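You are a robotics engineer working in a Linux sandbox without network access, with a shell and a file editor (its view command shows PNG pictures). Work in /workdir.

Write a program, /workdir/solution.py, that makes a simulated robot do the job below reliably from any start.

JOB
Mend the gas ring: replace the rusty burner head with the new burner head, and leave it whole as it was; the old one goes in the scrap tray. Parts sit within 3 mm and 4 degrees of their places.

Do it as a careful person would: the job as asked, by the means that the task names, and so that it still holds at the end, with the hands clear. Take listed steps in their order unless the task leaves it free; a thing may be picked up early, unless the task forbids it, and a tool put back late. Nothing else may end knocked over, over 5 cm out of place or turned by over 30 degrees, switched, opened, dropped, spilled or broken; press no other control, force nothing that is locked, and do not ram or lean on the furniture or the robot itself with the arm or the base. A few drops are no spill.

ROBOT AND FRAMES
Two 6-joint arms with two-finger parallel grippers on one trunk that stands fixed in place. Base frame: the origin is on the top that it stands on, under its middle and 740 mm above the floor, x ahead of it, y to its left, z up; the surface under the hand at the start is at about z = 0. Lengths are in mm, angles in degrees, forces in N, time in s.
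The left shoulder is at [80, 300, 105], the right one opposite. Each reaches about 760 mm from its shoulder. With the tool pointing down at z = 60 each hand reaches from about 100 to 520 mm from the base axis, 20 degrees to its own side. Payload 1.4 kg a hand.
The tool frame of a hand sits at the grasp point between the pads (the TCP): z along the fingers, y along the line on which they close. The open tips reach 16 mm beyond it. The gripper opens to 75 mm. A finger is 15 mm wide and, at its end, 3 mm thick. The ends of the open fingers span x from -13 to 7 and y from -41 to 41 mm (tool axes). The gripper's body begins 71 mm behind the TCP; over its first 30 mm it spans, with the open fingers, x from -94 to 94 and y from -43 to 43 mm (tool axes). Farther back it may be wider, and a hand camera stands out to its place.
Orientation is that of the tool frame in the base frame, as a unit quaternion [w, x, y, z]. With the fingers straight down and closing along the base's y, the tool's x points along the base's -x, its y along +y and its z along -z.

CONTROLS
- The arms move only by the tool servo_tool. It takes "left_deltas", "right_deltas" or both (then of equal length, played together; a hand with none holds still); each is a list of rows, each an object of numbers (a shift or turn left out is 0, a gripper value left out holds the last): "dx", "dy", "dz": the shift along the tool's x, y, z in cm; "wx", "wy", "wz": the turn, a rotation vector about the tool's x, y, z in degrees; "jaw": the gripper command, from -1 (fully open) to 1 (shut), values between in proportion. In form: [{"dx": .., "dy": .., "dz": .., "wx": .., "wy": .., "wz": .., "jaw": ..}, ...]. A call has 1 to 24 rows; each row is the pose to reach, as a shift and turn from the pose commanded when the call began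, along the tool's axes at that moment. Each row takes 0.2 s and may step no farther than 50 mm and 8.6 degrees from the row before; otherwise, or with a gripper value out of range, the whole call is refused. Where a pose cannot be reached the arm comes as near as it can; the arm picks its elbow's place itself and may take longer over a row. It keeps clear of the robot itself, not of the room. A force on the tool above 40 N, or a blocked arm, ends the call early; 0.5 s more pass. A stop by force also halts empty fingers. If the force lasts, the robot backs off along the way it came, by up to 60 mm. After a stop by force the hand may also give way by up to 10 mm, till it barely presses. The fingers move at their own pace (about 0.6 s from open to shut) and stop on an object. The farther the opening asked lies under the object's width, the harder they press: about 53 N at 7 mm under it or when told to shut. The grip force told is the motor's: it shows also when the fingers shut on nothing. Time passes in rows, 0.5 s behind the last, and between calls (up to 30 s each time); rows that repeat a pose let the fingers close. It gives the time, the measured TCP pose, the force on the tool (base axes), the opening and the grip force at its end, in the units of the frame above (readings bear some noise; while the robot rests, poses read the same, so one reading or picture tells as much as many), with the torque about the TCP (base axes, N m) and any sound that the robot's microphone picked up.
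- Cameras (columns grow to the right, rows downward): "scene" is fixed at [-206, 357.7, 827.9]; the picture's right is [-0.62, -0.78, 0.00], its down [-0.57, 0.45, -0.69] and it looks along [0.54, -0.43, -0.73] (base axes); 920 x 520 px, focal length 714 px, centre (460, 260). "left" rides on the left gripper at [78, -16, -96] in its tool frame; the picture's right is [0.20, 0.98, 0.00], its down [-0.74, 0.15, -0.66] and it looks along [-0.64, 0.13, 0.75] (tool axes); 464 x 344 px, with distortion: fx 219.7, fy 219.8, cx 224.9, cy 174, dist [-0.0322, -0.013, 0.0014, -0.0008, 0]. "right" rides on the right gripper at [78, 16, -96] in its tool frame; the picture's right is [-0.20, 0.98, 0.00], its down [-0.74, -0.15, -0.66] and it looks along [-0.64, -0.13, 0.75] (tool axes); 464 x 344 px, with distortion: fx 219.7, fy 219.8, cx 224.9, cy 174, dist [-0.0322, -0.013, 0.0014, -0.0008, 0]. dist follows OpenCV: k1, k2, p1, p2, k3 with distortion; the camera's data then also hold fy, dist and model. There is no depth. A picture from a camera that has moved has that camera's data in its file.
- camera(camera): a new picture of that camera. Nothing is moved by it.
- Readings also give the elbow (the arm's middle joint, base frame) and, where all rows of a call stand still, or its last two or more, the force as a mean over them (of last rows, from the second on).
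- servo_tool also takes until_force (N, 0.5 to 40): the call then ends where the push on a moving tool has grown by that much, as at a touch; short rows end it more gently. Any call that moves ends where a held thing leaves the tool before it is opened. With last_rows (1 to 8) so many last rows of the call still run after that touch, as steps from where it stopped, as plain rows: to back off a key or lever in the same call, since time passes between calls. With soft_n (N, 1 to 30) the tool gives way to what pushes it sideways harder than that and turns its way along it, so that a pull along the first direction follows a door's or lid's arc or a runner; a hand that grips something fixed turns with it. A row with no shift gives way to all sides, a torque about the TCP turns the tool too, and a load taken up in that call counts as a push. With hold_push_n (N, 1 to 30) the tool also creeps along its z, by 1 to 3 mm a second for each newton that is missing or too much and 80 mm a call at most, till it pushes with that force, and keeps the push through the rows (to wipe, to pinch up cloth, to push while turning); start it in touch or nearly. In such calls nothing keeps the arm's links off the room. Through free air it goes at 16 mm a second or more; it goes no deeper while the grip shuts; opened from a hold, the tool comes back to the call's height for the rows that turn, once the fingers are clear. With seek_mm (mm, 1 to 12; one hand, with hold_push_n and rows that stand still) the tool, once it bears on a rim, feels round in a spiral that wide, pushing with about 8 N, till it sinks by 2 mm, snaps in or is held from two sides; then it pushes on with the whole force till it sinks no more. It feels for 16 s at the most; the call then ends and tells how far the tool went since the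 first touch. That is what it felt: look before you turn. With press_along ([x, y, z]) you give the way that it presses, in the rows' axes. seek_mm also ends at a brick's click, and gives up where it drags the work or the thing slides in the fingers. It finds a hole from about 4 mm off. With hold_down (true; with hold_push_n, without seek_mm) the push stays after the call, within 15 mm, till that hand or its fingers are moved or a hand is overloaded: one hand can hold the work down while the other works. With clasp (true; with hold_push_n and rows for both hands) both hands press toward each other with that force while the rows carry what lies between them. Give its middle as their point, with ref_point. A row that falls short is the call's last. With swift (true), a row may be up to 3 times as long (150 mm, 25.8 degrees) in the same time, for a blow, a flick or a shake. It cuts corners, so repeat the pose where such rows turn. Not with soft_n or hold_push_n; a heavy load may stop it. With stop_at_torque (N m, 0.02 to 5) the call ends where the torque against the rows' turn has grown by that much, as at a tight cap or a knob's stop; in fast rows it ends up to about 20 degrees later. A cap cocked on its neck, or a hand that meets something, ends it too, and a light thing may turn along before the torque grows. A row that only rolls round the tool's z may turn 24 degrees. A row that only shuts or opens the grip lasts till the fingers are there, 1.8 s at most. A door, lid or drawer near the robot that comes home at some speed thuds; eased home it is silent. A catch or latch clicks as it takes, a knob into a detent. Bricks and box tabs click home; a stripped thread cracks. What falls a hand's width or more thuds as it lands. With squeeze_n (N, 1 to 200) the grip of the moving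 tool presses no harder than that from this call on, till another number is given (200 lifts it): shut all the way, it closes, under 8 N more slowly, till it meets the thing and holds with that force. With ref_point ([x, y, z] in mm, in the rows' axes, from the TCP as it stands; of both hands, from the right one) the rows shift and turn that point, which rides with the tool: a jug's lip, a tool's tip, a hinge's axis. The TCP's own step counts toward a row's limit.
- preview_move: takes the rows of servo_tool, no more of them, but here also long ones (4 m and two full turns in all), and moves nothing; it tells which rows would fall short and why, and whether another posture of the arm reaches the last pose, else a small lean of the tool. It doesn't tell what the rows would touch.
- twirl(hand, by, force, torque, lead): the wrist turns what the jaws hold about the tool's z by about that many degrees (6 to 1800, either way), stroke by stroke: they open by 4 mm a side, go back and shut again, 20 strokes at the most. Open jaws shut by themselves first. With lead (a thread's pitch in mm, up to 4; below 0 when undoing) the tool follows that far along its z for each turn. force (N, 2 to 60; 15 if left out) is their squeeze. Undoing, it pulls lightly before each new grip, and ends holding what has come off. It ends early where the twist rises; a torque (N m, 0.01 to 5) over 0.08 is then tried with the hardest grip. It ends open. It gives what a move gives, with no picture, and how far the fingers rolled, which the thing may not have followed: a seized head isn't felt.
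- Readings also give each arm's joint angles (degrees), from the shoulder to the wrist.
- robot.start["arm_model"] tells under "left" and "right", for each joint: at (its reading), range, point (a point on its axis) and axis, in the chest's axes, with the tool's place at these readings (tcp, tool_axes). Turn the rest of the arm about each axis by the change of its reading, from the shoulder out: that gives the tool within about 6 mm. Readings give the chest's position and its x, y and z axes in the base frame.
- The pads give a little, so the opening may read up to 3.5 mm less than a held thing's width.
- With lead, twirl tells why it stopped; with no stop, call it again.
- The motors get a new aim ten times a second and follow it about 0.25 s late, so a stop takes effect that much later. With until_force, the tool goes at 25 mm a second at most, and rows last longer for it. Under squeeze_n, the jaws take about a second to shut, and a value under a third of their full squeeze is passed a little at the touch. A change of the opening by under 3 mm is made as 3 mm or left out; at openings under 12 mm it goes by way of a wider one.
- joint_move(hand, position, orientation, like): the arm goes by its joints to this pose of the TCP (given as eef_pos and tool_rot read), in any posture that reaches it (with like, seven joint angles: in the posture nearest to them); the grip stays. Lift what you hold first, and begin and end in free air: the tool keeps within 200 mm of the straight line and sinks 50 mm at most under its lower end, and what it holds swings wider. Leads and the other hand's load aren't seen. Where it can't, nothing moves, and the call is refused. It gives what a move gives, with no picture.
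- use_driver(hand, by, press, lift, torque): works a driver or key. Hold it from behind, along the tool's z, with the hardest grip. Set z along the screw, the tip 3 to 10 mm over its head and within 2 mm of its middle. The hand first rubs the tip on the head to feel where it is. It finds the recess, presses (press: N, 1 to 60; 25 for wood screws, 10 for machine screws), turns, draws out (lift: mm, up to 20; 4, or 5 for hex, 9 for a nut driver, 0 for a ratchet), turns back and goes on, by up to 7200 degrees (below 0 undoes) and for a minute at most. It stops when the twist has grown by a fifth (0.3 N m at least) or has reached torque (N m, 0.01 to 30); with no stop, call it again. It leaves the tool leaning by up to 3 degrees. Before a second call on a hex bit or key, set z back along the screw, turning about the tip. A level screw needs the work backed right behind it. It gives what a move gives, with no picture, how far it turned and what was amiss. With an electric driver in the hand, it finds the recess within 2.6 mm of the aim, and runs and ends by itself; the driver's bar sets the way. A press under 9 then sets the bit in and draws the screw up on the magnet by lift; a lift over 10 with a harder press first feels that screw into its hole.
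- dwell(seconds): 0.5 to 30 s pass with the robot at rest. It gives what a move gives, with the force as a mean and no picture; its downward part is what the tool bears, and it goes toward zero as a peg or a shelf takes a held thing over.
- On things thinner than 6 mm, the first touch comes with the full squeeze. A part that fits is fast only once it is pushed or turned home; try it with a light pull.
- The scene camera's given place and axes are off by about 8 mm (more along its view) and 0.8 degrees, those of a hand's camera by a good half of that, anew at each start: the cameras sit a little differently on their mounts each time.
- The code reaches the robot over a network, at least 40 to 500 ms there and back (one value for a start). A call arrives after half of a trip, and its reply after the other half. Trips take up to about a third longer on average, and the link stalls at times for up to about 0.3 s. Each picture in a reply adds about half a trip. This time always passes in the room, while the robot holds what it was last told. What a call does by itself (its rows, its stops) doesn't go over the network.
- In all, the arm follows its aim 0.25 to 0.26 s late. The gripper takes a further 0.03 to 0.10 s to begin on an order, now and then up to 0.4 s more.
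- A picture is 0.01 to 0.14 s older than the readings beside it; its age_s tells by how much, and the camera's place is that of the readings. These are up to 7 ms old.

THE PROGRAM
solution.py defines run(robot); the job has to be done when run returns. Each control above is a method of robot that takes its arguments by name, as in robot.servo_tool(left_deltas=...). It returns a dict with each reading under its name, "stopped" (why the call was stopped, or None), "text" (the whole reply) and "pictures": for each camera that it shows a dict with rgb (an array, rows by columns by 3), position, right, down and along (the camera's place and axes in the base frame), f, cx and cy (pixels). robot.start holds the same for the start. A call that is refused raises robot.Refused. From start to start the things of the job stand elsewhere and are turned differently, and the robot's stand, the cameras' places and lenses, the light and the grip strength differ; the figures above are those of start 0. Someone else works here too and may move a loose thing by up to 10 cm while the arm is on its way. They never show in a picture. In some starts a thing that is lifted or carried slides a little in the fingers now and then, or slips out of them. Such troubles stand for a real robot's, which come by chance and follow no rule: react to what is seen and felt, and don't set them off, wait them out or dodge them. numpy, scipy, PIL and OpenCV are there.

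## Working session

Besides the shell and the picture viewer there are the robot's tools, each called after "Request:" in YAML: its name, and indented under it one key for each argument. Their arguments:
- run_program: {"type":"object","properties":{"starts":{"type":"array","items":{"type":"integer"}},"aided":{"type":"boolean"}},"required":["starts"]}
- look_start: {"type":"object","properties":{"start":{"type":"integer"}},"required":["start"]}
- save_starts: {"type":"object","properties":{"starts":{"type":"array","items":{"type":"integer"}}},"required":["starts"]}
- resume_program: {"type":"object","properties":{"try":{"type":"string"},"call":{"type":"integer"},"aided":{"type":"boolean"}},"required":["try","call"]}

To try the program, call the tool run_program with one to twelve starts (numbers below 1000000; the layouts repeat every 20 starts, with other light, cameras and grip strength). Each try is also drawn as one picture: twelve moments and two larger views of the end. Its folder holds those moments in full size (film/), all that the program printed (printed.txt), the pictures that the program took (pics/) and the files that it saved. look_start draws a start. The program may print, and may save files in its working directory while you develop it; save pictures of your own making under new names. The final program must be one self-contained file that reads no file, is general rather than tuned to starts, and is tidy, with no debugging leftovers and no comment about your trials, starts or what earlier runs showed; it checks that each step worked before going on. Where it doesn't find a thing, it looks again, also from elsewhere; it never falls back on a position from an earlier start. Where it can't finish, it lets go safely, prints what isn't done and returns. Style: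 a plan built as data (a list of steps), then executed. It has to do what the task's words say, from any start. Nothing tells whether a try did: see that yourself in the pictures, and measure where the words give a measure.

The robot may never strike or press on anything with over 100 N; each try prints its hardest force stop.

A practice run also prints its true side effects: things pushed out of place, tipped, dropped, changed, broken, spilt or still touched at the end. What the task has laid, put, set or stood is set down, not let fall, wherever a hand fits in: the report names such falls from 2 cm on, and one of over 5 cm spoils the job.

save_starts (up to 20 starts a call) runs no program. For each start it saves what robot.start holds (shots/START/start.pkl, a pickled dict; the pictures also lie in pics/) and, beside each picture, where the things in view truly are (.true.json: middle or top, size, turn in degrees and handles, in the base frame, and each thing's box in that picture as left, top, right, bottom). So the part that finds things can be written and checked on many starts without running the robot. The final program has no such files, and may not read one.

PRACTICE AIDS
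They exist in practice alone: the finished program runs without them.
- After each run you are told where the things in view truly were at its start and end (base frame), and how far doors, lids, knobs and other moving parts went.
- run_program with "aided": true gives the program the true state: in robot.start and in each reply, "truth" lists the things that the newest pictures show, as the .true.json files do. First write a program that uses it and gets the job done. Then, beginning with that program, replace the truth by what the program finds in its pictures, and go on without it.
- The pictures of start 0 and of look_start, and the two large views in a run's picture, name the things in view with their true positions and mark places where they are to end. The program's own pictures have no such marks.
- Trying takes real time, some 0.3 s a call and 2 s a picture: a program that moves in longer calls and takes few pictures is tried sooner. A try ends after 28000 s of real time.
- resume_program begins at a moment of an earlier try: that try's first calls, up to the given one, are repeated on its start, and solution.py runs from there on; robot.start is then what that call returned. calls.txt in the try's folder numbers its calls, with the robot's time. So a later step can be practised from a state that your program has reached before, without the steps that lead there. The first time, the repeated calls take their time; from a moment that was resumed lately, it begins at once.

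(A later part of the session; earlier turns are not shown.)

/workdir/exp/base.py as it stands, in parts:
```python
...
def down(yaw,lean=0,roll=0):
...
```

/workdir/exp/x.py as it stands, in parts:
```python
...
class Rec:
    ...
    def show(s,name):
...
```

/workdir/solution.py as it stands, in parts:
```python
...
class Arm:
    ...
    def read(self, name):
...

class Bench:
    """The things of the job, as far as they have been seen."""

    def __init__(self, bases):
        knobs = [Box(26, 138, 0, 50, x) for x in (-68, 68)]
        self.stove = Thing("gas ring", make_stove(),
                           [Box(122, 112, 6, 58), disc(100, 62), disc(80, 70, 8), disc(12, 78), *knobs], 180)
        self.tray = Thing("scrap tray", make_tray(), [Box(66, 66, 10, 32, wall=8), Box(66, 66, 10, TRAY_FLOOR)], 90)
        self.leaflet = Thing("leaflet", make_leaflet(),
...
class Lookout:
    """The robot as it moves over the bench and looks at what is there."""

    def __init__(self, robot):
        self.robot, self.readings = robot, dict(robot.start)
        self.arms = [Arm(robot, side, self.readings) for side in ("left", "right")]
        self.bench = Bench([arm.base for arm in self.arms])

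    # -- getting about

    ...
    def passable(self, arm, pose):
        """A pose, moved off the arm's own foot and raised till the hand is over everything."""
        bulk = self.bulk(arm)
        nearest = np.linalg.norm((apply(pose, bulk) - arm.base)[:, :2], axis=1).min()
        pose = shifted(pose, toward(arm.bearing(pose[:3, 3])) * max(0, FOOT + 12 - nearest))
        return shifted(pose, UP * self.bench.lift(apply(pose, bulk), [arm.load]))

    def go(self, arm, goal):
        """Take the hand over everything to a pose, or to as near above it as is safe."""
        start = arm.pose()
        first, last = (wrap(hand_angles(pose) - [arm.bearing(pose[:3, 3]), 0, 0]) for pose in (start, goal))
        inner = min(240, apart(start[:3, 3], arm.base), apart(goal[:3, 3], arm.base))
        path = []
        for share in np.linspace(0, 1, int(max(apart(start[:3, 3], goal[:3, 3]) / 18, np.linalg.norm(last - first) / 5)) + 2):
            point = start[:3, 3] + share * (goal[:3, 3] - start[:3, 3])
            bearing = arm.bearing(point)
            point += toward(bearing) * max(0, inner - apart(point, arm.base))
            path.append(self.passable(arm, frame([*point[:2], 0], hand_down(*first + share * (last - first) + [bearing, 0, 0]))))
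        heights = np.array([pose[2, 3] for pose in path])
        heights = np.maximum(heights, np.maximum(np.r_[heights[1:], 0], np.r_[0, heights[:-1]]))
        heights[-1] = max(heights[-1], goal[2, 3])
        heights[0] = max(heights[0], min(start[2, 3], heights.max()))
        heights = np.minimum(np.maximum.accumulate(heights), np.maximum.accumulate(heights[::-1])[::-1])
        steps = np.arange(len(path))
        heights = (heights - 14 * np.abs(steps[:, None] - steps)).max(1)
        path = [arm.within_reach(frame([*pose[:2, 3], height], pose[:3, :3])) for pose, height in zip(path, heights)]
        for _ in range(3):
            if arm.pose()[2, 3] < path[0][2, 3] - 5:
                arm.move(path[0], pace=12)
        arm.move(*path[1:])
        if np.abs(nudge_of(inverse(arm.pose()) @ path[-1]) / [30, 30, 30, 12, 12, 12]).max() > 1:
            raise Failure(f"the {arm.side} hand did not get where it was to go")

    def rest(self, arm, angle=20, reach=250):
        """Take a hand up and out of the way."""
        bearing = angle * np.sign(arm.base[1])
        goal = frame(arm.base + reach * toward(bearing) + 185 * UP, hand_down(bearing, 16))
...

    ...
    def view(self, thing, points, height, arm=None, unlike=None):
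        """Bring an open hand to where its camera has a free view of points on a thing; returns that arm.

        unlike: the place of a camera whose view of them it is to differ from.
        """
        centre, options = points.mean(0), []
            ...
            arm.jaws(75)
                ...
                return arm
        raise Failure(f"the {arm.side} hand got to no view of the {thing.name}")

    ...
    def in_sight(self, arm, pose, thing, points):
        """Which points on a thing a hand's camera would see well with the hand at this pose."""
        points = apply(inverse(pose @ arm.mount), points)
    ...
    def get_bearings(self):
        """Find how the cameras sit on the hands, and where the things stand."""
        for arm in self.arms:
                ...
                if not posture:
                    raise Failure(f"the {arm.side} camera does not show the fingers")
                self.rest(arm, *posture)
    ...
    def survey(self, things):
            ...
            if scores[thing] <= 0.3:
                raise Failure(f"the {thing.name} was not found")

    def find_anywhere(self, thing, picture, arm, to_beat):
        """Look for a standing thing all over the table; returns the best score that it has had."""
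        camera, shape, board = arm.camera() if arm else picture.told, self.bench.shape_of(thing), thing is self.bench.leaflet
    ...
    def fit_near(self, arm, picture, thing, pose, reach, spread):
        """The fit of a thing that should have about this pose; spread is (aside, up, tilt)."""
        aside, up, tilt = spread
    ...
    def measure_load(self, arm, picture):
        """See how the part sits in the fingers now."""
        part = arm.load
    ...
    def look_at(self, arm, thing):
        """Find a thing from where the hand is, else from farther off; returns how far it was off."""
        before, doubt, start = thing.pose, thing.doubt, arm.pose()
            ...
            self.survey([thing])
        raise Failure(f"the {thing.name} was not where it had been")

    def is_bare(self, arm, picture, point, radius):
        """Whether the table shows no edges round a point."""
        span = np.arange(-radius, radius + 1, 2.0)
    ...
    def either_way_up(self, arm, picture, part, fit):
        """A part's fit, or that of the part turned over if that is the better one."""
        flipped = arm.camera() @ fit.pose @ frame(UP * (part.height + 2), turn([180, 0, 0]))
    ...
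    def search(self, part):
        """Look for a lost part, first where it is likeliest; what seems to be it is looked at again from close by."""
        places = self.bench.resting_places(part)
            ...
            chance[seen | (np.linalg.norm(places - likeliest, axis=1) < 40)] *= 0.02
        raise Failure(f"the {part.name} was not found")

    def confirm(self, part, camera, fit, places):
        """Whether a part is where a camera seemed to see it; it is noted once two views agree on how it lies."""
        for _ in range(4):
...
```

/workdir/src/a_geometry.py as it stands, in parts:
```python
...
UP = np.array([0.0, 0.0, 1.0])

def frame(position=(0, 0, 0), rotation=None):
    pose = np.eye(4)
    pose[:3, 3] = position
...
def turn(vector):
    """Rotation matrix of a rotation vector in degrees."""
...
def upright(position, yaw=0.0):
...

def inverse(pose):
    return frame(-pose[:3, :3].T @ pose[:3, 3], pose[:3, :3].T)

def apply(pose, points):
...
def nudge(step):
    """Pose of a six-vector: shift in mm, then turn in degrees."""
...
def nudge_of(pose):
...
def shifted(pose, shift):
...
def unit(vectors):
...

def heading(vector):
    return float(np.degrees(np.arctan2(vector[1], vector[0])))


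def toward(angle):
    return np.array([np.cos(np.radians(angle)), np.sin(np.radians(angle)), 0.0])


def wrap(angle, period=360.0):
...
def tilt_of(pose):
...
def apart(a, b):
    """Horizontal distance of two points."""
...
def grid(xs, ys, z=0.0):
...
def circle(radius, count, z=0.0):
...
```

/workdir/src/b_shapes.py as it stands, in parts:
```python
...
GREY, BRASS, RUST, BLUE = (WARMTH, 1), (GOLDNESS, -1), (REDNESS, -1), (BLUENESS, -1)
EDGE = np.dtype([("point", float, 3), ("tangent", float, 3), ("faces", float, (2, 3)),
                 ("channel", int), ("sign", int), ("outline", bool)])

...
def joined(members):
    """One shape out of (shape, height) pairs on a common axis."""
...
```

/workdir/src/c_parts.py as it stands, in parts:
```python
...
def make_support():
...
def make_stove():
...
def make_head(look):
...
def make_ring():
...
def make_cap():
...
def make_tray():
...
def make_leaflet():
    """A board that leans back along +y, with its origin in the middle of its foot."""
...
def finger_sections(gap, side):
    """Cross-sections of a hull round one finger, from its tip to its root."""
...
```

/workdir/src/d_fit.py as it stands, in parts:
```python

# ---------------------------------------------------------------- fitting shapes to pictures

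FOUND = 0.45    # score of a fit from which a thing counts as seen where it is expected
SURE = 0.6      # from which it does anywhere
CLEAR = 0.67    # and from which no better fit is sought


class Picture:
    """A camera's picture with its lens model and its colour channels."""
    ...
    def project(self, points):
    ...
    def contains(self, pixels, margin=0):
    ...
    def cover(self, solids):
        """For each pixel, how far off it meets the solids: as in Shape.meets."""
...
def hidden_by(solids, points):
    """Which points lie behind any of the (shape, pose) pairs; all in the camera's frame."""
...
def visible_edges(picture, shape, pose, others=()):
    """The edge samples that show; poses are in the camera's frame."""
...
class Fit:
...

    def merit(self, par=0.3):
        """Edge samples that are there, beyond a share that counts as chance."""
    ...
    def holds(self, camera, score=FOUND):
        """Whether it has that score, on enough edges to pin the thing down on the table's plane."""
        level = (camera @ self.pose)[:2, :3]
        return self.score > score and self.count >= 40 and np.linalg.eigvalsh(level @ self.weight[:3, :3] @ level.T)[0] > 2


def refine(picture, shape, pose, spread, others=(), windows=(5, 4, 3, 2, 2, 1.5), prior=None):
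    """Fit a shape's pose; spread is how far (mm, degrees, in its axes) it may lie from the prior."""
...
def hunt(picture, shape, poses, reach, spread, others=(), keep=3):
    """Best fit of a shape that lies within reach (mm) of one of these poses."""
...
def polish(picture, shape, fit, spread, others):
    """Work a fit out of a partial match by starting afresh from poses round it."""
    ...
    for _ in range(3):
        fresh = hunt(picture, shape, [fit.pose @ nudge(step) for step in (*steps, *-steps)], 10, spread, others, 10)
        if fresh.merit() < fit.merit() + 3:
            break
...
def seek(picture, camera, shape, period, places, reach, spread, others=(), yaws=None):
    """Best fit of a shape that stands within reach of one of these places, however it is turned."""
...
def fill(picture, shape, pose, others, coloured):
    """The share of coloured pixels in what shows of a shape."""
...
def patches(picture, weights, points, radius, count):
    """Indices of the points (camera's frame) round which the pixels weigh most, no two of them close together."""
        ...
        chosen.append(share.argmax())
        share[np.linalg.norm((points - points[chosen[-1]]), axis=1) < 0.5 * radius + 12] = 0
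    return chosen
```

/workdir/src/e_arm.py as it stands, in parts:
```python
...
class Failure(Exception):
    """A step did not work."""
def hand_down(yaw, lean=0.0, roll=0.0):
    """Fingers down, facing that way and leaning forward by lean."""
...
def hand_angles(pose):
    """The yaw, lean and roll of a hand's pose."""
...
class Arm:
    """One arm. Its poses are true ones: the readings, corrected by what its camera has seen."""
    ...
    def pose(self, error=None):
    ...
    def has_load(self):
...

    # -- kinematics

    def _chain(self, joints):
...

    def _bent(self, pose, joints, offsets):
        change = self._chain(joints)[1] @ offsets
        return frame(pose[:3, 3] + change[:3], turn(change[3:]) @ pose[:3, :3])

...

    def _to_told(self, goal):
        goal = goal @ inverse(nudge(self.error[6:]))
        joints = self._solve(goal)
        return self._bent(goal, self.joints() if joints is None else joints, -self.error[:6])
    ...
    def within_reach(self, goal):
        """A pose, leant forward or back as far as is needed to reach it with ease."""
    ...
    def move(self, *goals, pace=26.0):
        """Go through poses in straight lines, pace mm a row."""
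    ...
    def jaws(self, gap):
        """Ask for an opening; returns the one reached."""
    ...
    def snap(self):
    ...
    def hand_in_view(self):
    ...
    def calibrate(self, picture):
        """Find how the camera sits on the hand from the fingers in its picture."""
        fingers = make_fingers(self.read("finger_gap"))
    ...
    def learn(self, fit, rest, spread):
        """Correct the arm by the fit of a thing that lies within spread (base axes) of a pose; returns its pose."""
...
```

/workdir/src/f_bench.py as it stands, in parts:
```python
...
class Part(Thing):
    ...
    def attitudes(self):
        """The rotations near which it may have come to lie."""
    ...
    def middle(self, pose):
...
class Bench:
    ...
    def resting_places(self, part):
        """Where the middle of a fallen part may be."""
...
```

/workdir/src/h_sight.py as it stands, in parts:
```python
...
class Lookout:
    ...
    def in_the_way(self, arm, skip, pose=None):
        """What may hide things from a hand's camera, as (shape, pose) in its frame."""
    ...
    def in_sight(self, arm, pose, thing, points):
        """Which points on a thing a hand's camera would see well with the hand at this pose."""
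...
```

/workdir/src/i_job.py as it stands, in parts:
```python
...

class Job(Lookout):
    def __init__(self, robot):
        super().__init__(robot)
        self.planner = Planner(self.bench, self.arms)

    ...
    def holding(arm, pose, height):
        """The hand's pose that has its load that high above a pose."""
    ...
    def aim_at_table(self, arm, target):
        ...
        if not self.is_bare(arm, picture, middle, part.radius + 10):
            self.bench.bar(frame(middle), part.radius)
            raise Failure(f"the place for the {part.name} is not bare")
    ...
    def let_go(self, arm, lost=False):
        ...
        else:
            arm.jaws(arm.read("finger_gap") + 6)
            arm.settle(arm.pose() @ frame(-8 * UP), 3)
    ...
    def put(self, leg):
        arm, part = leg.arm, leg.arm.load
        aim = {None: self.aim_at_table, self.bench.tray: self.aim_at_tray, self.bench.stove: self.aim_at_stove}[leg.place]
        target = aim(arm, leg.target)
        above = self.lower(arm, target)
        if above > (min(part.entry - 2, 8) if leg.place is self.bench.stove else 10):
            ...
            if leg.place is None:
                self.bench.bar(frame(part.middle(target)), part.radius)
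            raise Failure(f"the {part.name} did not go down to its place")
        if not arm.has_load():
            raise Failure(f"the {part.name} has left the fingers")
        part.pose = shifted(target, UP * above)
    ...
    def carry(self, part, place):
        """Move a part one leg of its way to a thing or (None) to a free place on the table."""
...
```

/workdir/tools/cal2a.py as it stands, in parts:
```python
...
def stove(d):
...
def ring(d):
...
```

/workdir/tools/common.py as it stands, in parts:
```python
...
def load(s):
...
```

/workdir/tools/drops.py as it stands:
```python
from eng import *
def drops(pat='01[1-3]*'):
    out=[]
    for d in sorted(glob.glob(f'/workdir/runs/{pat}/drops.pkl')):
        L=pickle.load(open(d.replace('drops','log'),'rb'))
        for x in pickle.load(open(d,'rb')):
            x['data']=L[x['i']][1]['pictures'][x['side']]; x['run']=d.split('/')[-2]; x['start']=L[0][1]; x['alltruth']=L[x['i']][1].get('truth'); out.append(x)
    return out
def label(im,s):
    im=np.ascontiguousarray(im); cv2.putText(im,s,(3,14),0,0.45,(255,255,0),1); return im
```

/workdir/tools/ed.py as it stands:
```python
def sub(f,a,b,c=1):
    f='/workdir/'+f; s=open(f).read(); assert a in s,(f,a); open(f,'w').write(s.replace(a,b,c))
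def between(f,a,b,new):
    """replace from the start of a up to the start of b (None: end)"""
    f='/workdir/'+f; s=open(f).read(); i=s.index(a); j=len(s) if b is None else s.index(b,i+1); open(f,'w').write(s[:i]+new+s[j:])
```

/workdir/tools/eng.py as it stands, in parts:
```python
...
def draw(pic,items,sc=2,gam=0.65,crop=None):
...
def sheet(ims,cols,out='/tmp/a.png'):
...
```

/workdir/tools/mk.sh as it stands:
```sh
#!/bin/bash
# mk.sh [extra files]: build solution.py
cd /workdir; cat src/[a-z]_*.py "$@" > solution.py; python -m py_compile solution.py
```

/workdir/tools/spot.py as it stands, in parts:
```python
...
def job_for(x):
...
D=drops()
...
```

```bash
cd /workdir/tools; export OMP_NUM_THREADS=1 OPENBLAS_NUM_THREADS=1; timeout 560 python spot.py '[5,6,9,10,11,15,16,17,28,42,43,40]' | cut -c1-150; grep -n "def sheet" -A8 eng.py
```

```text
5 21 new burner h far  true tilt None:  6s
6 22 burner cap   far  true tilt 21:  7s
9 23 burner cap   far  true tilt 180:  6s
10 23 burner cap   near true tilt 180:  6s
11 23 burner cap   side true tilt 180:  7s
15 23 rusty burner far  true tilt 4:  6s
16 23 rusty burner near true tilt 4:  6s
17 23 rusty burner side true tilt 4:  5s
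28 26 burner cap   far  true tilt 0: sc 0.66 n61 fill 0.75 tilt 161 low 60 err [-60.   35.9  62.1] 6s
42 27 burner cap   side true tilt 2: sc 0.68 n62 fill 0.89 tilt 179 low 64 err [-0.7 -2.7  2. ] 6s
43 27 flame ring   far  true tilt 67: sc 0.67 n98 fill 0.71 tilt 39 low 7 err [ 3.3 -0.3 -0.7] 6s
40 27 burner cap   far  true tilt 2: sc 0.85 n74 fill 1.00 tilt 2 low 62 err [1.8 1.4 0.1] 6s
17:def sheet(ims,cols,out='/tmp/a.png'):
18-    h=max(i.shape[0] for i in ims); w=max(i.shape[1] for i in ims)
19-    W=Image.new('RGB',(w*cols,h*((len(ims)+cols-1)//cols)))
20-    for i,im in enumerate(ims): W.paste(Image.fromarray(im),((i%cols)*w,(i//cols)*h))
21-    W.save(out)
22-def toolpose(r,h):
23-    q=r[h+'_tool_rot']; return frame(r[h+'_eef_pos'],Rotation.from_quat([q[1],q[2],q[3],q[0]]).as_matrix())
24-def shots(run,tag=None):
25-    """(hand, Picture, reading dict, tag)"""
```

View /tmp/a.png

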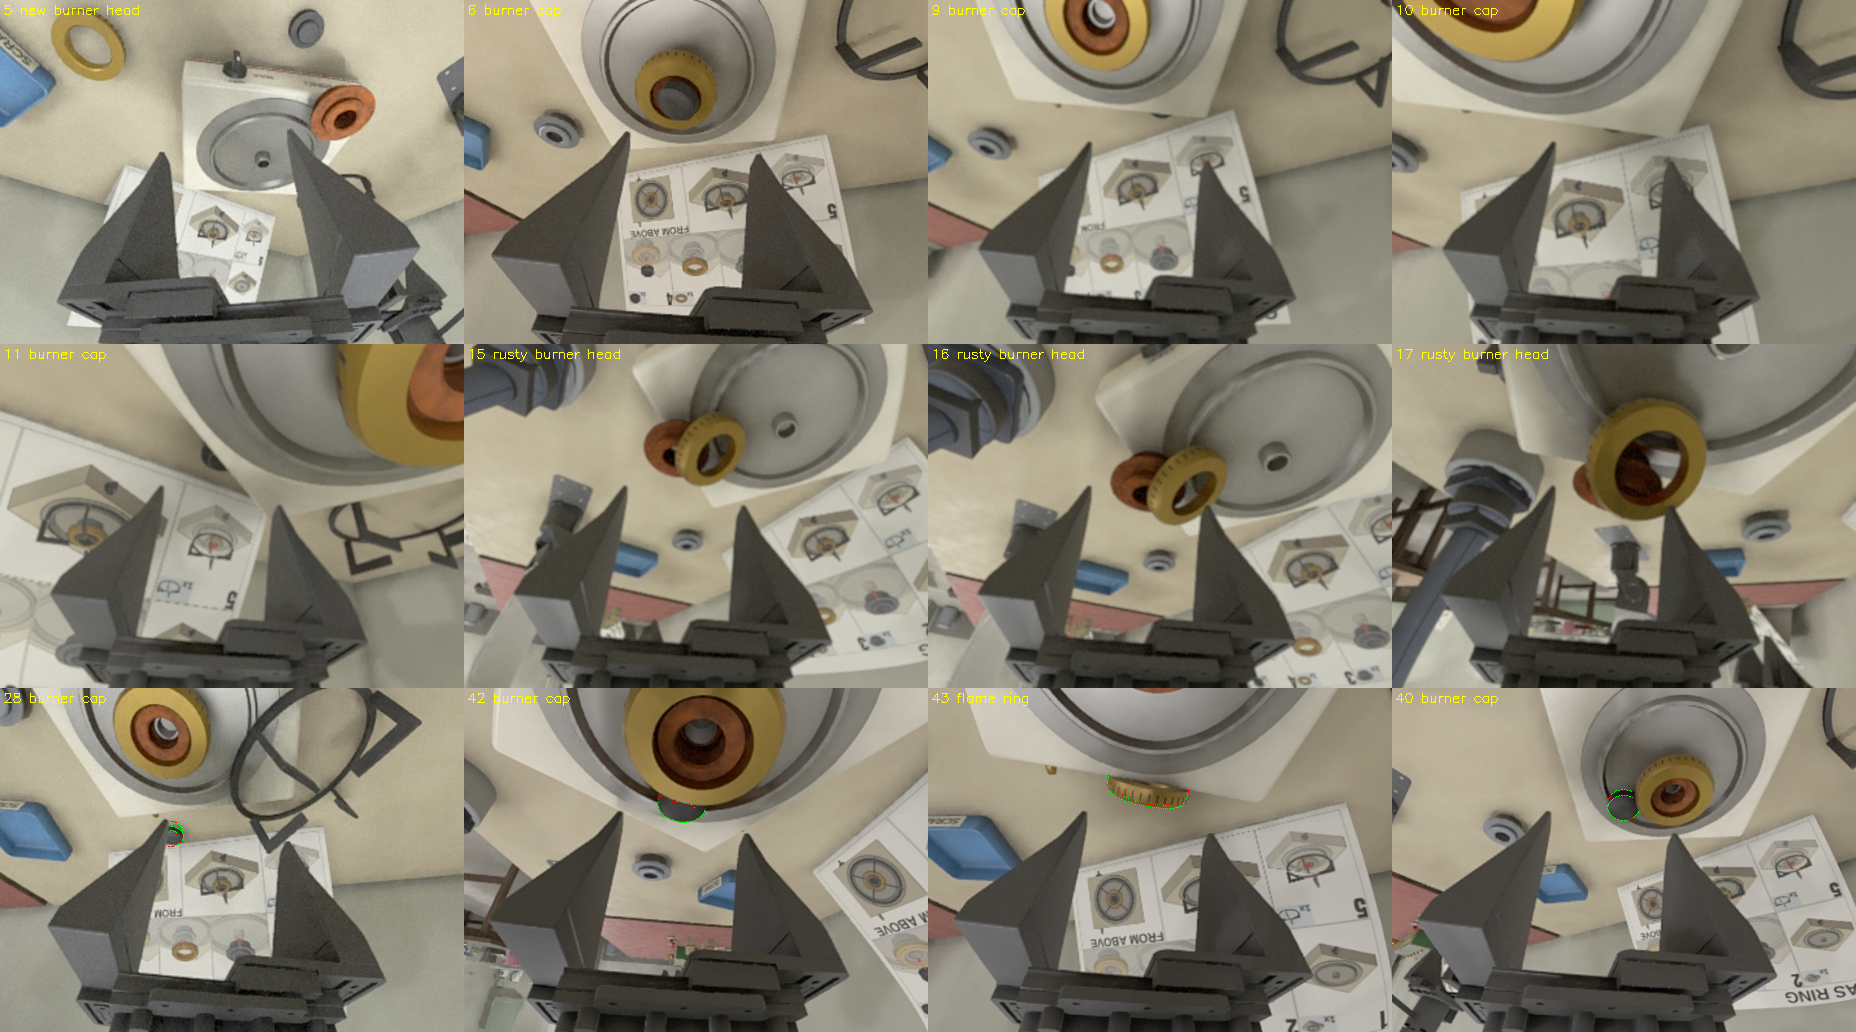

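```bash
cd /workdir/tools; export OMP_NUM_THREADS=1 OPENBLAS_NUM_THREADS=1; cat > t6.py <<'E'
from spot import *
import eng, drops as _d
i=int(sys.argv[1]); x=D[i]; j,arm,part=job_for(x); picture=Picture(x['data']); t=x['truth']; print(t['centre'], j.bench.stove.pose[:3,3], x['stack'])
places=j.bench.resting_places(part); places=places[j.in_sight(arm,arm.pose(),part,places)]
camera, others, coloured = arm.camera(), j.in_the_way(arm, [part]), picture.coloured(part.colour)
light, dark = picture.cover(others)
weights = coloured * np.select([dark < light, light < np.inf], [0.3, 0.6], 1)
print('near places',places[np.linalg.norm((places-j.bench.stove.pose[:3,3])[:,:2],axis=1)<25])
lying=[part.lying(r) for r in part.attitudes()]
reach, spread = 8 + part.radius / 3, [8, 8, 8, 12, 12, 6 if part.period else 0.01]
ims=[]
for place in places[patches(picture, weights, apply(inverse(camera), places), part.radius, 7)]:
    sight, floor = place - camera[:3, 3], place[2] - part.height / 2
    middles = [place + sight * (floor + part.middle(pose)[2] - place[2]) / min(sight[2], -20) for pose in lying]
    poses = [inverse(camera) @ shifted(pose, [*middle[:2], floor]) for pose, middle in zip(lying, middles)]
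    fit = hunt(picture, part.shape, poses, reach, spread, others, 12)
    W=camera@fit.pose
    print(place, f'{fit.score:.2f} n{fit.count} fill {fill(picture,part.shape,fit.pose,others,coloured):.2f} tilt {tilt_of(W):.0f}',part.middle(W))
    ims.append(draw(picture,[(part.shape,fit.pose,others)],1))
ims.append(np.repeat((weights*255).astype(np.uint8)[...,None],3,2))
sheet(ims,4)
E
python t6.py 6
```

```text
[344.0, 115.0, 104.0] [356.6 114.3   0. ] ['rusty burner head', 'flame ring']
near places [[340. 100. 101.]
 [340. 110. 101.]
 [340. 120. 101.]
 [340. 130. 101.]
 [350. 100. 101.]
 [350. 110. 101.]
 [350. 120. 101.]
 [350. 130. 101.]
 [360.  90. 101.]
 [360. 100. 101.]
 [360. 110. 101.]
 [360. 120. 101.]
 [360. 130. 101.]
 [370. 100. 101.]
 [370. 110. 101.]
 [370. 120. 101.]
 [370. 130. 101.]
 [380. 110. 101.]
 [380. 120. 101.]]
[380. 170.  71.] 0.39 n98 fill 0.93 tilt 114 [371.8 179.3  82.4]
[360. 170. 101.] 0.36 n118 fill 0.55 tilt 94 [360.  182.9 115.3]
[400. 160.  71.] 0.45 n103 fill 0.40 tilt 106 [400.8 175.5  80.7]
[370. -30.  71.] 0.53 n112 fill 0.53 tilt 21 [375.5 -43.   68.6]
[380. 160. 101.] 0.41 n102 fill 0.43 tilt 98 [379.2 146.3 119.5]
[370. 190.  71.] 0.55 n99 fill 0.31 tilt 79 [365.5 196.5  88.6]
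[360. 160.  71.] 0.33 n59 fill 0.73 tilt 130 [343.9 145.2  72.3]
```

View /tmp/a.png

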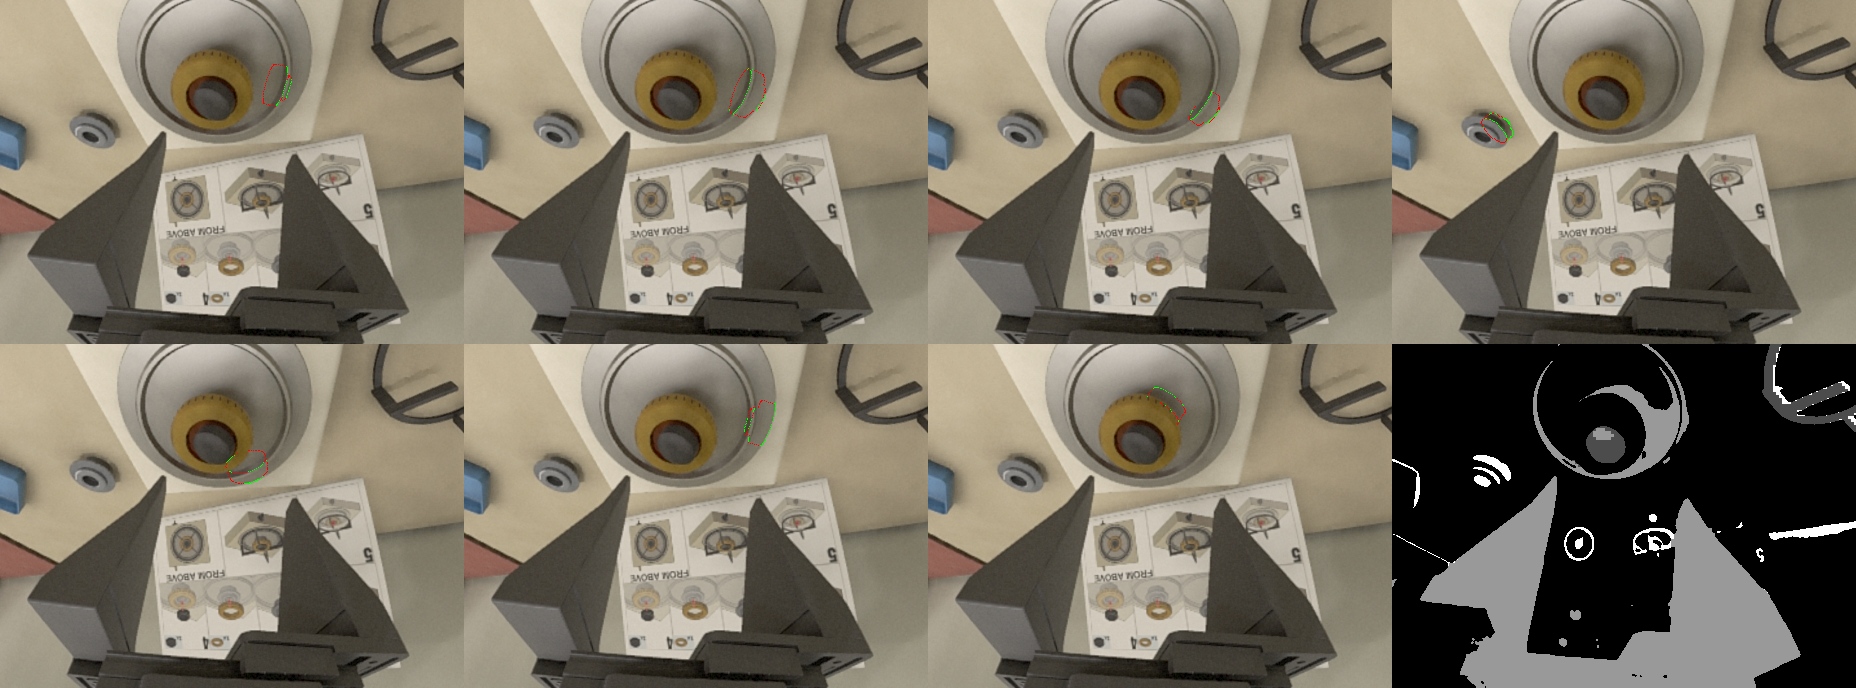

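```bash
cd /workdir/tools; export OMP_NUM_THREADS=1 OPENBLAS_NUM_THREADS=1
python - <<'E'
from ed import *
sub('src/h_sight.py','''        for place in places[patches(picture, weights, apply(inverse(camera), places), part.radius, 7)]:
''','''        nearest = np.linalg.norm(places - part.middle(part.pose), axis=1).argsort()[:1]
        for place in places[[*nearest, *patches(picture, weights, apply(inverse(camera), places), part.radius, 7)]]:
''')
E
timeout 560 python spot.py > /tmp/spot_all2.txt; diff <(sed 's/ [0-9]*s$//' /tmp/spot_all.txt) <(sed 's/ [0-9]*s$//' /tmp/spot_all2.txt) | cut -c1-150; python -c "
import numpy as np; a=np.zeros((0,3)); print(a[[]].shape)"
```

```text
7,9c7,9
< 6 22 burner cap   far  true tilt 21: 
< 7 22 burner cap   near true tilt 21: sc 0.86 n58 fill 0.90 tilt 20 low 89 err [12.3  3.8 -0.6]
< 8 22 burner cap   side true tilt 21: sc 0.74 n64 fill 0.91 tilt 21 low 90 err [13.2  4.8 -0.1]
---
> 6 22 burner cap   far  true tilt 21: sc 0.83 n60 fill 0.90 tilt 20 low 86 err [15.3  3.7 -4.6]
> 7 22 burner cap   near true tilt 21: sc 0.86 n58 fill 0.90 tilt 20 low 89 err [12.8  3.6 -1.1]
> 8 22 burner cap   side true tilt 21: sc 0.76 n62 fill 0.91 tilt 21 low 90 err [13.4  4.9 -0.2]
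33c33
< 32 26 flame ring   near true tilt 6: sc 0.85 n178 fill 0.95 tilt 6 low 67 err [-5.9  0.8  0.4]
---
> 32 26 flame ring   near true tilt 6: sc 0.86 n178 fill 0.95 tilt 6 low 67 err [-5.9  0.8  0.4]
39c39
< 38 26 new burner h near true tilt 65: sc 0.63 n202 fill 0.92 tilt 65 low 1 err [ 1.1 -0.4  0.4]
---
> 38 26 new burner h near true tilt 65: sc 0.64 n201 fill 0.92 tilt 65 low 1 err [ 1.1 -0.4  0.3]
49c49
< 48 27 rusty burner side true tilt 12: sc 0.78 n199 fill 0.93 tilt 12 low 62 err [-0.2  1.6  2.2]
---
> 48 27 rusty burner side true tilt 12: sc 0.78 n201 fill 0.93 tilt 12 low 62 err [-0.2  1.6  2.2]
(0, 3)
```

```bash
cd /workdir; cp src/*.py old/v6/; awk 'length>120{print FILENAME":"FNR": "length}' src/*.py | wc -l;  awk 'length>110' src/*.py | wc -l; tools/mk.sh; python -m pyflakes solution.py 2>&1 | head; python -m pycodestyle --max-line-length=120 solution.py 2>&1 | head -3; python - <<'E'
import ast,re,collections
s=open('/workdir/solution.py').read(); t=ast.parse(s)
words=collections.Counter(re.findall(r'[A-Za-z_]\w*',s))
for n in ast.walk(t):
    if isinstance(n,(ast.FunctionDef,ast.ClassDef)) and words[n.name]<2: print('unused def',n.name)
    if isinstance(n,ast.Name) and isinstance(n.ctx,ast.Store) and words[n.id]<2: print('unused name',n.id)
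    if isinstance(n,ast.Attribute) and isinstance(n.ctx,ast.Store) and words[n.attr]<2: print('unused attr',n.attr)
    if isinstance(n,ast.alias) and words[n.asname or n.name]<2: print('unused import',n.name)
for f in ast.walk(t):
    if isinstance(f,ast.FunctionDef):
        loads={n.id for n in ast.walk(f) if isinstance(n,ast.Name) and isinstance(n.ctx,ast.Load)}
        for a in f.args.args:
            if a.arg not in loads and a.arg!='self': print('unused arg',f.name,a.arg)
        for n in ast.walk(f):
            if isinstance(n,ast.Name) and isinstance(n.ctx,ast.Store) and n.id not in loads and n.id!='_': print('unused local',f.name,n.id)
E
```

```text
34
113
python3.13: No module named pyflakes
python3.13: No module named pycodestyle
```

```bash
cd /workdir; awk 'length>120{print FILENAME":"FNR": "$0}' src/*.py | sed 's/^src\///' | cut -c1-200
```

```text
b_shapes.py:7: CHANNELS = np.array([[1 / 3, 1 / 3, 1 / 3], [1, 1, -2], [0.44, 0.48, -1.23], [1.32, -1.44, 0], [-0.8, 0, 0.8]], np.float32)
d_fit.py:146:         return self.score > score and self.count >= 40 and np.linalg.eigvalsh(level @ self.weight[:3, :3] @ level.T)[0] > 2
d_fit.py:175:     """Shift a shape by up to reach, in its own plane unless that is seen edge on; returns the best two (merit, pose)."""
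d_fit.py:224:     fit = hunt(picture, shape, [eye @ upright(place, yaw) for place in places for yaw in yaws], reach, spread, others, 8)
d_fit.py:241:     (left, top), (right, bottom) = (np.round(pixels + side * half).astype(int).clip(0, picture.size).T for side in (-1, 1))
e_arm.py:111:         """How ill a pose suits the arm: near a joint's limit, or stretched out and hard to steer; inf if out of reach."""
f_bench.py:97:         heads = [Part(name, make_head(look), colour, seat=62, entry=16, tips=Tips(24.8, 24.8, 24.8, 16), width=48, opening=62)
f_bench.py:101:         cap = Part("burner cap", make_cap(), BLACK, seat=88, entry=7, tips=Tips(13.5, 13.5, 9, 16), width=36.5, opening=50)
f_bench.py:110:                          Thing("sides", None, [Box(1e3, 100, 0, 1e3, y=y) for y in (-SIDE - 100, SIDE + 100)], pose=frame())]
f_bench.py:189:                 local = (flat - complex(*thing.pose[:2, 3])) * complex(*toward(-heading(thing.pose[:3, 0]) - box.yaw)[:2])
f_bench.py:190:                 x, y = abs(local.real - box.x) - box.half_x + box.rounding, abs(local.imag - box.y) - box.half_y + box.rounding
f_bench.py:219:                 & (middles[:, 2] > self.floor(middles, -8, [part]) - 20) & (self.distances(self.fixtures, middles)[0].min(0) > 0))
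g_plan.py:42:         angles, clearance = angles[over_table], self.bench.clearance(points[over_table], [part, *self.bench.members(place)])
g_plan.py:52:                 best = min(best, (cost + max(strain, arm.strain(arm.within_reach(raised) if part.fallen else raised)), angle))
g_plan.py:110:         cost += np.linalg.norm(points - part.pose[:3, 3], axis=1) / 250 + (np.abs(points[:, 1]) + 110 - SIDE).clip(0) / 30
g_plan.py:134:                     cost += self.lead(self.takes(arm, part, spot, None), part, place, self.bench.target(part, place)).cost
g_plan.py:153:         return [self.takes(arm, part, part.pose, self.bench.stove if part in self.bench.stack else None) for arm in arms]
h_sight.py:33:         for share in np.linspace(0, 1, int(max(apart(start[:3, 3], goal[:3, 3]) / 18, np.linalg.norm(last - first) / 5)) + 2):
h_sight.py:37:             path.append(self.passable(arm, frame([*point[:2], 0], hand_down(*first + share * (last - first) + [bearing, 0, 0]))))
h_sight.py:81:             cost += 20 * (self.bench.clearance(apply(goal, self.bulk(arm)), []) < -2) + max(0, 150 - apart(point, (0, 0))) / 10
h_sight.py:106:         seen = (points[:, 2] > 20) & (np.linalg.norm(points, axis=1) < 380) & arm.lens.contains(arm.lens.project(points), 8)
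h_sight.py:144:         camera, shape, board = arm.camera() if arm else picture.told, self.bench.shape_of(thing), thing is self.bench.leaflet
h_sight.py:145:         others = [(other.shape, inverse(camera) @ other.pose) for other in self.bench.standing(self.bench.members(thing))]
h_sight.py:159:                     [aside, aside, up, tilt, tilt, 4 if thing.period else 0.01], self.in_the_way(arm, self.bench.members(thing)))
h_sight.py:167:             fits += [self.fit_near(arm, picture, thing, thing.pose @ nudge(step), 26, spread) for step in (*steps, *-steps)]
h_sight.py:170:             fits.append(seek(picture, camera, self.bench.shape_of(thing), thing.period, thing.pose[:3, 3] + grid(span, span), 26,
h_sight.py:171:                              [10, 10, 6, 2.5, 2.5, 5 if thing.period else 0.01], self.in_the_way(arm, self.bench.members(thing))))
h_sight.py:182:         unmoved = refine(picture, part.shape, inverse(arm.mount) @ arm.held, [0.01] * 6, self.in_the_way(arm, [part]), (1.5,))
h_sight.py:191:         shifts = [] if thing in self.bench.parts else [50 * UP - 30 * ahead, *(70 * UP - 90 * ahead + 60 * aside * side for side in (1, -1))]
h_sight.py:215:         covered = cv2.dilate((picture.cover(self.in_the_way(arm, [])).min(0) < 400).astype(np.uint8), np.ones((17, 17), np.uint8))
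h_sight.py:245:             if (fit.score > FOUND and fit.count >= 40 and fit.score + fill(picture, part.shape, fit.pose, others, coloured) > 1.3
i_job.py:101:             return len(visible_edges(arm.lens, tray.shape, seen, self.in_the_way(arm, [tray], pose))) - 3 * arm.strain(pose)
i_job.py:103:         self.go(arm, max((arm.within_reach(self.passable(arm, self.holding(arm, target, height) @ frame([back, aside, 0])))
i_job.py:154:         aim = {None: self.aim_at_table, self.bench.tray: self.aim_at_tray, self.bench.stove: self.aim_at_stove}[leg.place]
```

```bash
cd /workdir/tools; python - <<'E'
from ed import *
# ---- a
s=open('/workdir/src/a_geometry.py').read()
open('/workdir/src/a_geometry.py','w').write('''"""Mend the gas ring: the rusty burner head goes in the scrap tray, and the new one takes its place.

The plan (make_plan) is a list of steps, each a part and the place that it goes to: pan support, burner cap and
flame ring to the table, the rusty head to the tray, then the new head and those three onto the gas ring.
Things are found by fitting their edges to the pictures, which also corrects the arms' readings. Each step is
checked by sight, and the plan is then made anew, so a part that has slipped is looked for and taken up again.

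Lengths are in mm and angles in degrees. A pose is a 4 x 4 matrix, in the base frame unless told otherwise.
"""
'''+s)
sub('src/a_geometry.py','''def frame(position=(0, 0, 0), rotation=None):
''','''def frame(position=(0, 0, 0), rotation=None):
''')
sub('src/a_geometry.py','''def heading(vector):
    return float(np.degrees(np.arctan2(vector[1], vector[0])))
''','''def heading(vector):
    return float(np.degrees(np.arctan2(vector[1], vector[0])))


def yaw_of(pose):
    return heading(pose[:3, 0])
''')
sub('src/a_geometry.py','''def inverse(pose):
''','''def stood(pose, height=0.0):
    """A pose, set upright on a floor of that height."""
    return upright([*pose[:2, 3], height], yaw_of(pose))


def inverse(pose):
''')
# ---- b
sub('src/b_shapes.py','''CHANNELS = np.array([[1 / 3, 1 / 3, 1 / 3], [1, 1, -2], [0.44, 0.48, -1.23], [1.32, -1.44, 0], [-0.8, 0, 0.8]], np.float32)
''','''CHANNELS = np.float32([[1 / 3, 1 / 3, 1 / 3], [1, 1, -2], [0.44, 0.48, -1.23], [1.32, -1.44, 0], [-0.8, 0, 0.8]])

''')
sub('src/b_shapes.py','''EDGE = np.dtype(''','''
EDGE = np.dtype(''')
# ---- d
sub('src/d_fit.py','''        level = (camera @ self.pose)[:2, :3]
        return self.score > score and self.count >= 40 and np.linalg.eigvalsh(level @ self.weight[:3, :3] @ level.T)[0] > 2
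''','''        level = (camera @ self.pose)[:2, :3]
        weakest = np.linalg.eigvalsh(level @ self.weight[:3, :3] @ level.T)[0]
        return self.score > score and self.count >= ENOUGH and weakest > 2
''')
sub('src/d_fit.py','''CLEAR = 0.67    # and from which no better fit is sought
''','''CLEAR = 0.67    # and from which no better fit is sought
ENOUGH = 40     # edge samples that have to be in view
''')
sub('src/d_fit.py','''    """Shift a shape by up to reach, in its own plane unless that is seen edge on; returns the best two (merit, pose)."""
''','''    """The best two (merit, pose) of a shape shifted by up to reach, in its own plane unless that is seen edge on."""
''')
sub('src/d_fit.py','''    fit = hunt(picture, shape, [eye @ upright(place, yaw) for place in places for yaw in yaws], reach, spread, others, 8)
''','''    poses = [eye @ upright(place, yaw) for place in places for yaw in yaws]
    fit = hunt(picture, shape, poses, reach, spread, others, keep=8)
''')
sub('src/d_fit.py','''    (left, top), (right, bottom) = (np.round(pixels + side * half).astype(int).clip(0, picture.size).T for side in (-1, 1))
''','''    left, top = np.round(pixels - half).astype(int).clip(0, picture.size).T
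    right, bottom = np.round(pixels + half).astype(int).clip(0, picture.size).T
''')
sub('src/d_fit.py','''        fresh = hunt(picture, shape, [fit.pose @ nudge(step) for step in (*steps, *-steps)], 10, spread, others, 10)
''','''        poses = [fit.pose @ nudge(step) for step in (*steps, *-steps)]
        fresh = hunt(picture, shape, poses, 10, spread, others, keep=10)
''')
sub('src/d_fit.py','''np.linalg.norm((points - points[chosen[-1]]), axis=1)''','''np.linalg.norm(points - points[chosen[-1]], axis=1)''')
# ---- e
sub('src/e_arm.py','''        """How ill a pose suits the arm: near a joint's limit, or stretched out and hard to steer; inf if out of reach."""
''','''        """How ill a pose suits the arm, being near a joint's limit or stretched out; inf if it is out of reach."""
''')
sub('src/e_arm.py','''    def _bent(self, pose, joints, offsets):
''','''    def _bent(self, pose, joints, offsets):
        """A pose as it becomes when the joints are off by these small angles."""
''')
sub('src/e_arm.py','''    def _to_told(self, goal):
''','''    def _to_told(self, goal):
        """What the readings tell when the tool truly has this pose."""
''')
sub('src/e_arm.py','''        """Find how the camera sits on the hand from the fingers in its picture."""''','''        """Find how the camera sits on the hand from the fingers in its picture; returns whether they show."""''')
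E
cd /workdir
cat > src/f_bench.py <<'E'


# ---------------------------------------------------------------- what stands where

PAD = np.array([1.0, 0.0, 12.0])    # where the fingertips bear, in the tool's frame
TRAY_FLOOR = 4.0
FOOT = 80.0                         # hands and parts stay this far from the axis of an arm's foot
SIDE = 565.0                        # and this near to the robot's middle plane

# Colours as ranges of relative brightness, red over green and blue over green.
BLACK = (0, 0.52), (0.9, 1.27), (0.66, 1.15)
STEEL = (0.2, 1.02), (0.88, 1.13), (0.82, 1.18)
GOLDEN = (0.14, 1.7), (1.15, 1.6), (0.1, 0.58)
RUSTY = (0.11, 1.2), (1.55, 3), (0.25, 0.75)

# A rounded box on its thing's floor, or only a wall of that shape.
Box = namedtuple("Box", "half_x half_y rounding top x y wall yaw", defaults=(0, 0, np.inf, 0))
# The height on a part down to which the fingertips go, by how it is found.
Tips = namedtuple("Tips", "seated standing fallen upside_down")


def disc(radius, top, wall=np.inf):
    return Box(radius, radius, radius, top, wall=wall)


@dataclass(eq=False)
class Thing:
    name: str
    shape: Shape
    boxes: list                # its bulk
    period: float = 0.0        # the turn after which it looks the same; 0 if it is round
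    pose: np.ndarray = None
    doubt: float = 0.0         # how far off that pose may be
    fallen: bool = False       # neither on its seat nor upright on the table
    lost: bool = False         # somewhere round that pose, if anywhere

    def spread(self, aside, up, tilt, yaw):
        """How far a fit may shift and turn it, axis by axis."""
        return [aside, aside, up, tilt, tilt, yaw if self.period else 0.01]


class Part(Thing):
    """A part of the burner, and how it is held."""

    def __init__(self, name, shape, colour, seat, entry, tips, width, opening,
                 sites=((0, 0, 0),), leeway=11, period=0, boxes=None):
        self.hull = shape.corners
        self.radius, self.height = np.linalg.norm(self.hull[:, :2], axis=1).max(), self.hull[:, 2].max()
        super().__init__(name, shape, boxes or [disc(self.radius, self.height)], period)
        self.colour, self.tips = colour, tips
        self.seat = frame(UP * seat)                # its pose on the gas ring
        self.entry = entry                          # how far it sinks over what locates it there
        self.width, self.opening = width, opening   # of the fingers, shut on it and clear of it
        self.sites = sites                          # where the fingers take it: (x, y, the way they face)
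        self.leeway = leeway                        # how far the hand may well lean on it
        self.turns = list(range(0, 360, period)) if period else None
        self.taken = None                           # the grip with which it was last taken

    def grip(self, site, lean, tips):
        """The tool's pose in the part's frame; a lean round 180 takes it from its underside."""
        cos, sin = toward(lean)[:2]
        height = tips + 4 * cos + 5 * np.copysign(sin, cos)
        return frame([*site[:2], height], hand_down(site[2], lean)) @ frame(-PAD)

    def lying(self, rotation):
        """Its pose when it lies so on a floor, with its middle over the origin."""
        return frame([*(-rotation[:2, 2] * self.height / 2), -(self.hull @ rotation[2]).min()], rotation)

    def attitudes(self):
        """The rotations near which it may have come to lie."""
        tilts = (0, 12, 24) if self.period else (0, 20, 42, 65, 90, 115, 138, 160, 180)
        for tilt in tilts:
            for azimuth in np.linspace(0, 360, max(1, round(12 * toward(tilt)[1] ** 0.5)), endpoint=False):
                for spin in np.arange(0, self.period or 1, 15):
                    yield turn(toward(azimuth) * tilt) @ turn(UP * spin)

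    def middle(self, pose):
        return apply(pose, UP * self.height / 2)


def make_parts():
    """The new burner head, then the parts that are on the gas ring, from below."""
    head = dict(seat=62, entry=16, tips=Tips(24.8, 24.8, 24.8, 16), width=48, opening=62)
    return [
        Part("new burner head", make_head(GREY), STEEL, **head),
        Part("rusty burner head", make_head(RUST), RUSTY, **head),
        Part("flame ring", make_ring(), GOLDEN, seat=86, entry=9, tips=Tips(8.5, 6, 4, 11),
             width=15, opening=28, sites=((0, 32.4, 0), (0, -32.4, 0)), leeway=7),
        Part("burner cap", make_cap(), BLACK, seat=88, entry=7, tips=Tips(13.5, 13.5, 9, 16),
             width=36.5, opening=50),
        Part("pan support", make_support(), BLACK, seat=62, entry=8, tips=Tips(44, 44, 44, 66),
             width=4.6, opening=26, sites=((-29, -29, 45),), period=90,
             boxes=[disc(91, 7, wall=12), Box(96, 4, 0, 62, yaw=45), Box(96, 4, 0, 62, yaw=-45)]),
    ]


@cache
def hand_points(gap):
    """Points on the underside of the hand and its wrist, in the tool's frame."""
    points = [grid(np.linspace(-94, 10, 6), np.linspace(-62, 62, 6), -69), grid([64, 96], [-30, 0, 30], -80),
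              *(grid([-40, 40], [0], z) for z in (-130, -180))]
    for side in (-1, 1):
        tip, knee, root = finger_sections(gap, side)
        points += [*np.linspace(tip, knee, 3), *np.linspace(knee, root, 6)[1:]]
    return np.vstack(points)


class Bench:
    """The things of the job, as far as they have been seen."""

    def __init__(self, bases):
        burner = [Box(122, 112, 6, 58), disc(100, 62), disc(80, 70, 8), disc(12, 78)]
        knobs = [Box(26, 138, 0, 50, x) for x in (-68, 68)]
        board = [Box(212, 97 - 10 * i, 0, min(36 * (i + 1), 265), y=97 + 10 * i) for i in range(8)]
        sides = [Box(1e3, 100, 0, 1e3, y=side * (SIDE + 100)) for side in (-1, 1)]
        self.stove = Thing("gas ring", make_stove(), burner + knobs, 180)
        self.tray = Thing("scrap tray", make_tray(), [Box(66, 66, 10, 32, wall=8), Box(66, 66, 10, TRAY_FLOOR)], 90)
        self.leaflet = Thing("leaflet", make_leaflet(), board, 360)
        self.parts = make_parts()
        self.stack = self.parts[1:]    # the parts that sit on the gas ring, from below
        self.things = {thing.name: thing for thing in (self.leaflet, self.stove, self.tray, *self.parts)}
        self.mast = Thing("mast", None, [disc(50, 50), disc(42, 78), disc(30, 130)], pose=frame())
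        feet = [Thing("arm's foot", None, [disc(FOOT, 300)], pose=frame(base)) for base in bases]
        self.fixtures = [self.mast, *feet, Thing("sides", None, sides, pose=frame())]
        self.barred = []               # places on the table that turned out not to be bare

    # -- keeping track

    def shape_of(self, thing):
        if thing is not self.stove:
            return thing.shape
        return joined([(thing.shape, 0)] + [(part.shape, part.seat[2, 3]) for part in self.stack])

    def members(self, thing):
        return [thing, *self.stack] if thing is self.stove else [thing]

    def standing(self, skip=()):
        return [thing for thing in self.things.values() if thing.pose is not None and thing not in skip]

    def note(self, thing, pose, doubt=0.0):
        """Note a thing's pose; of the turns in which it looks the same, the one nearest to its last."""
        if thing.pose is not None:
            change = yaw_of(pose) - yaw_of(thing.pose)
            pose = pose @ upright(0, (wrap(change, thing.period) if thing.period else 0) - change)
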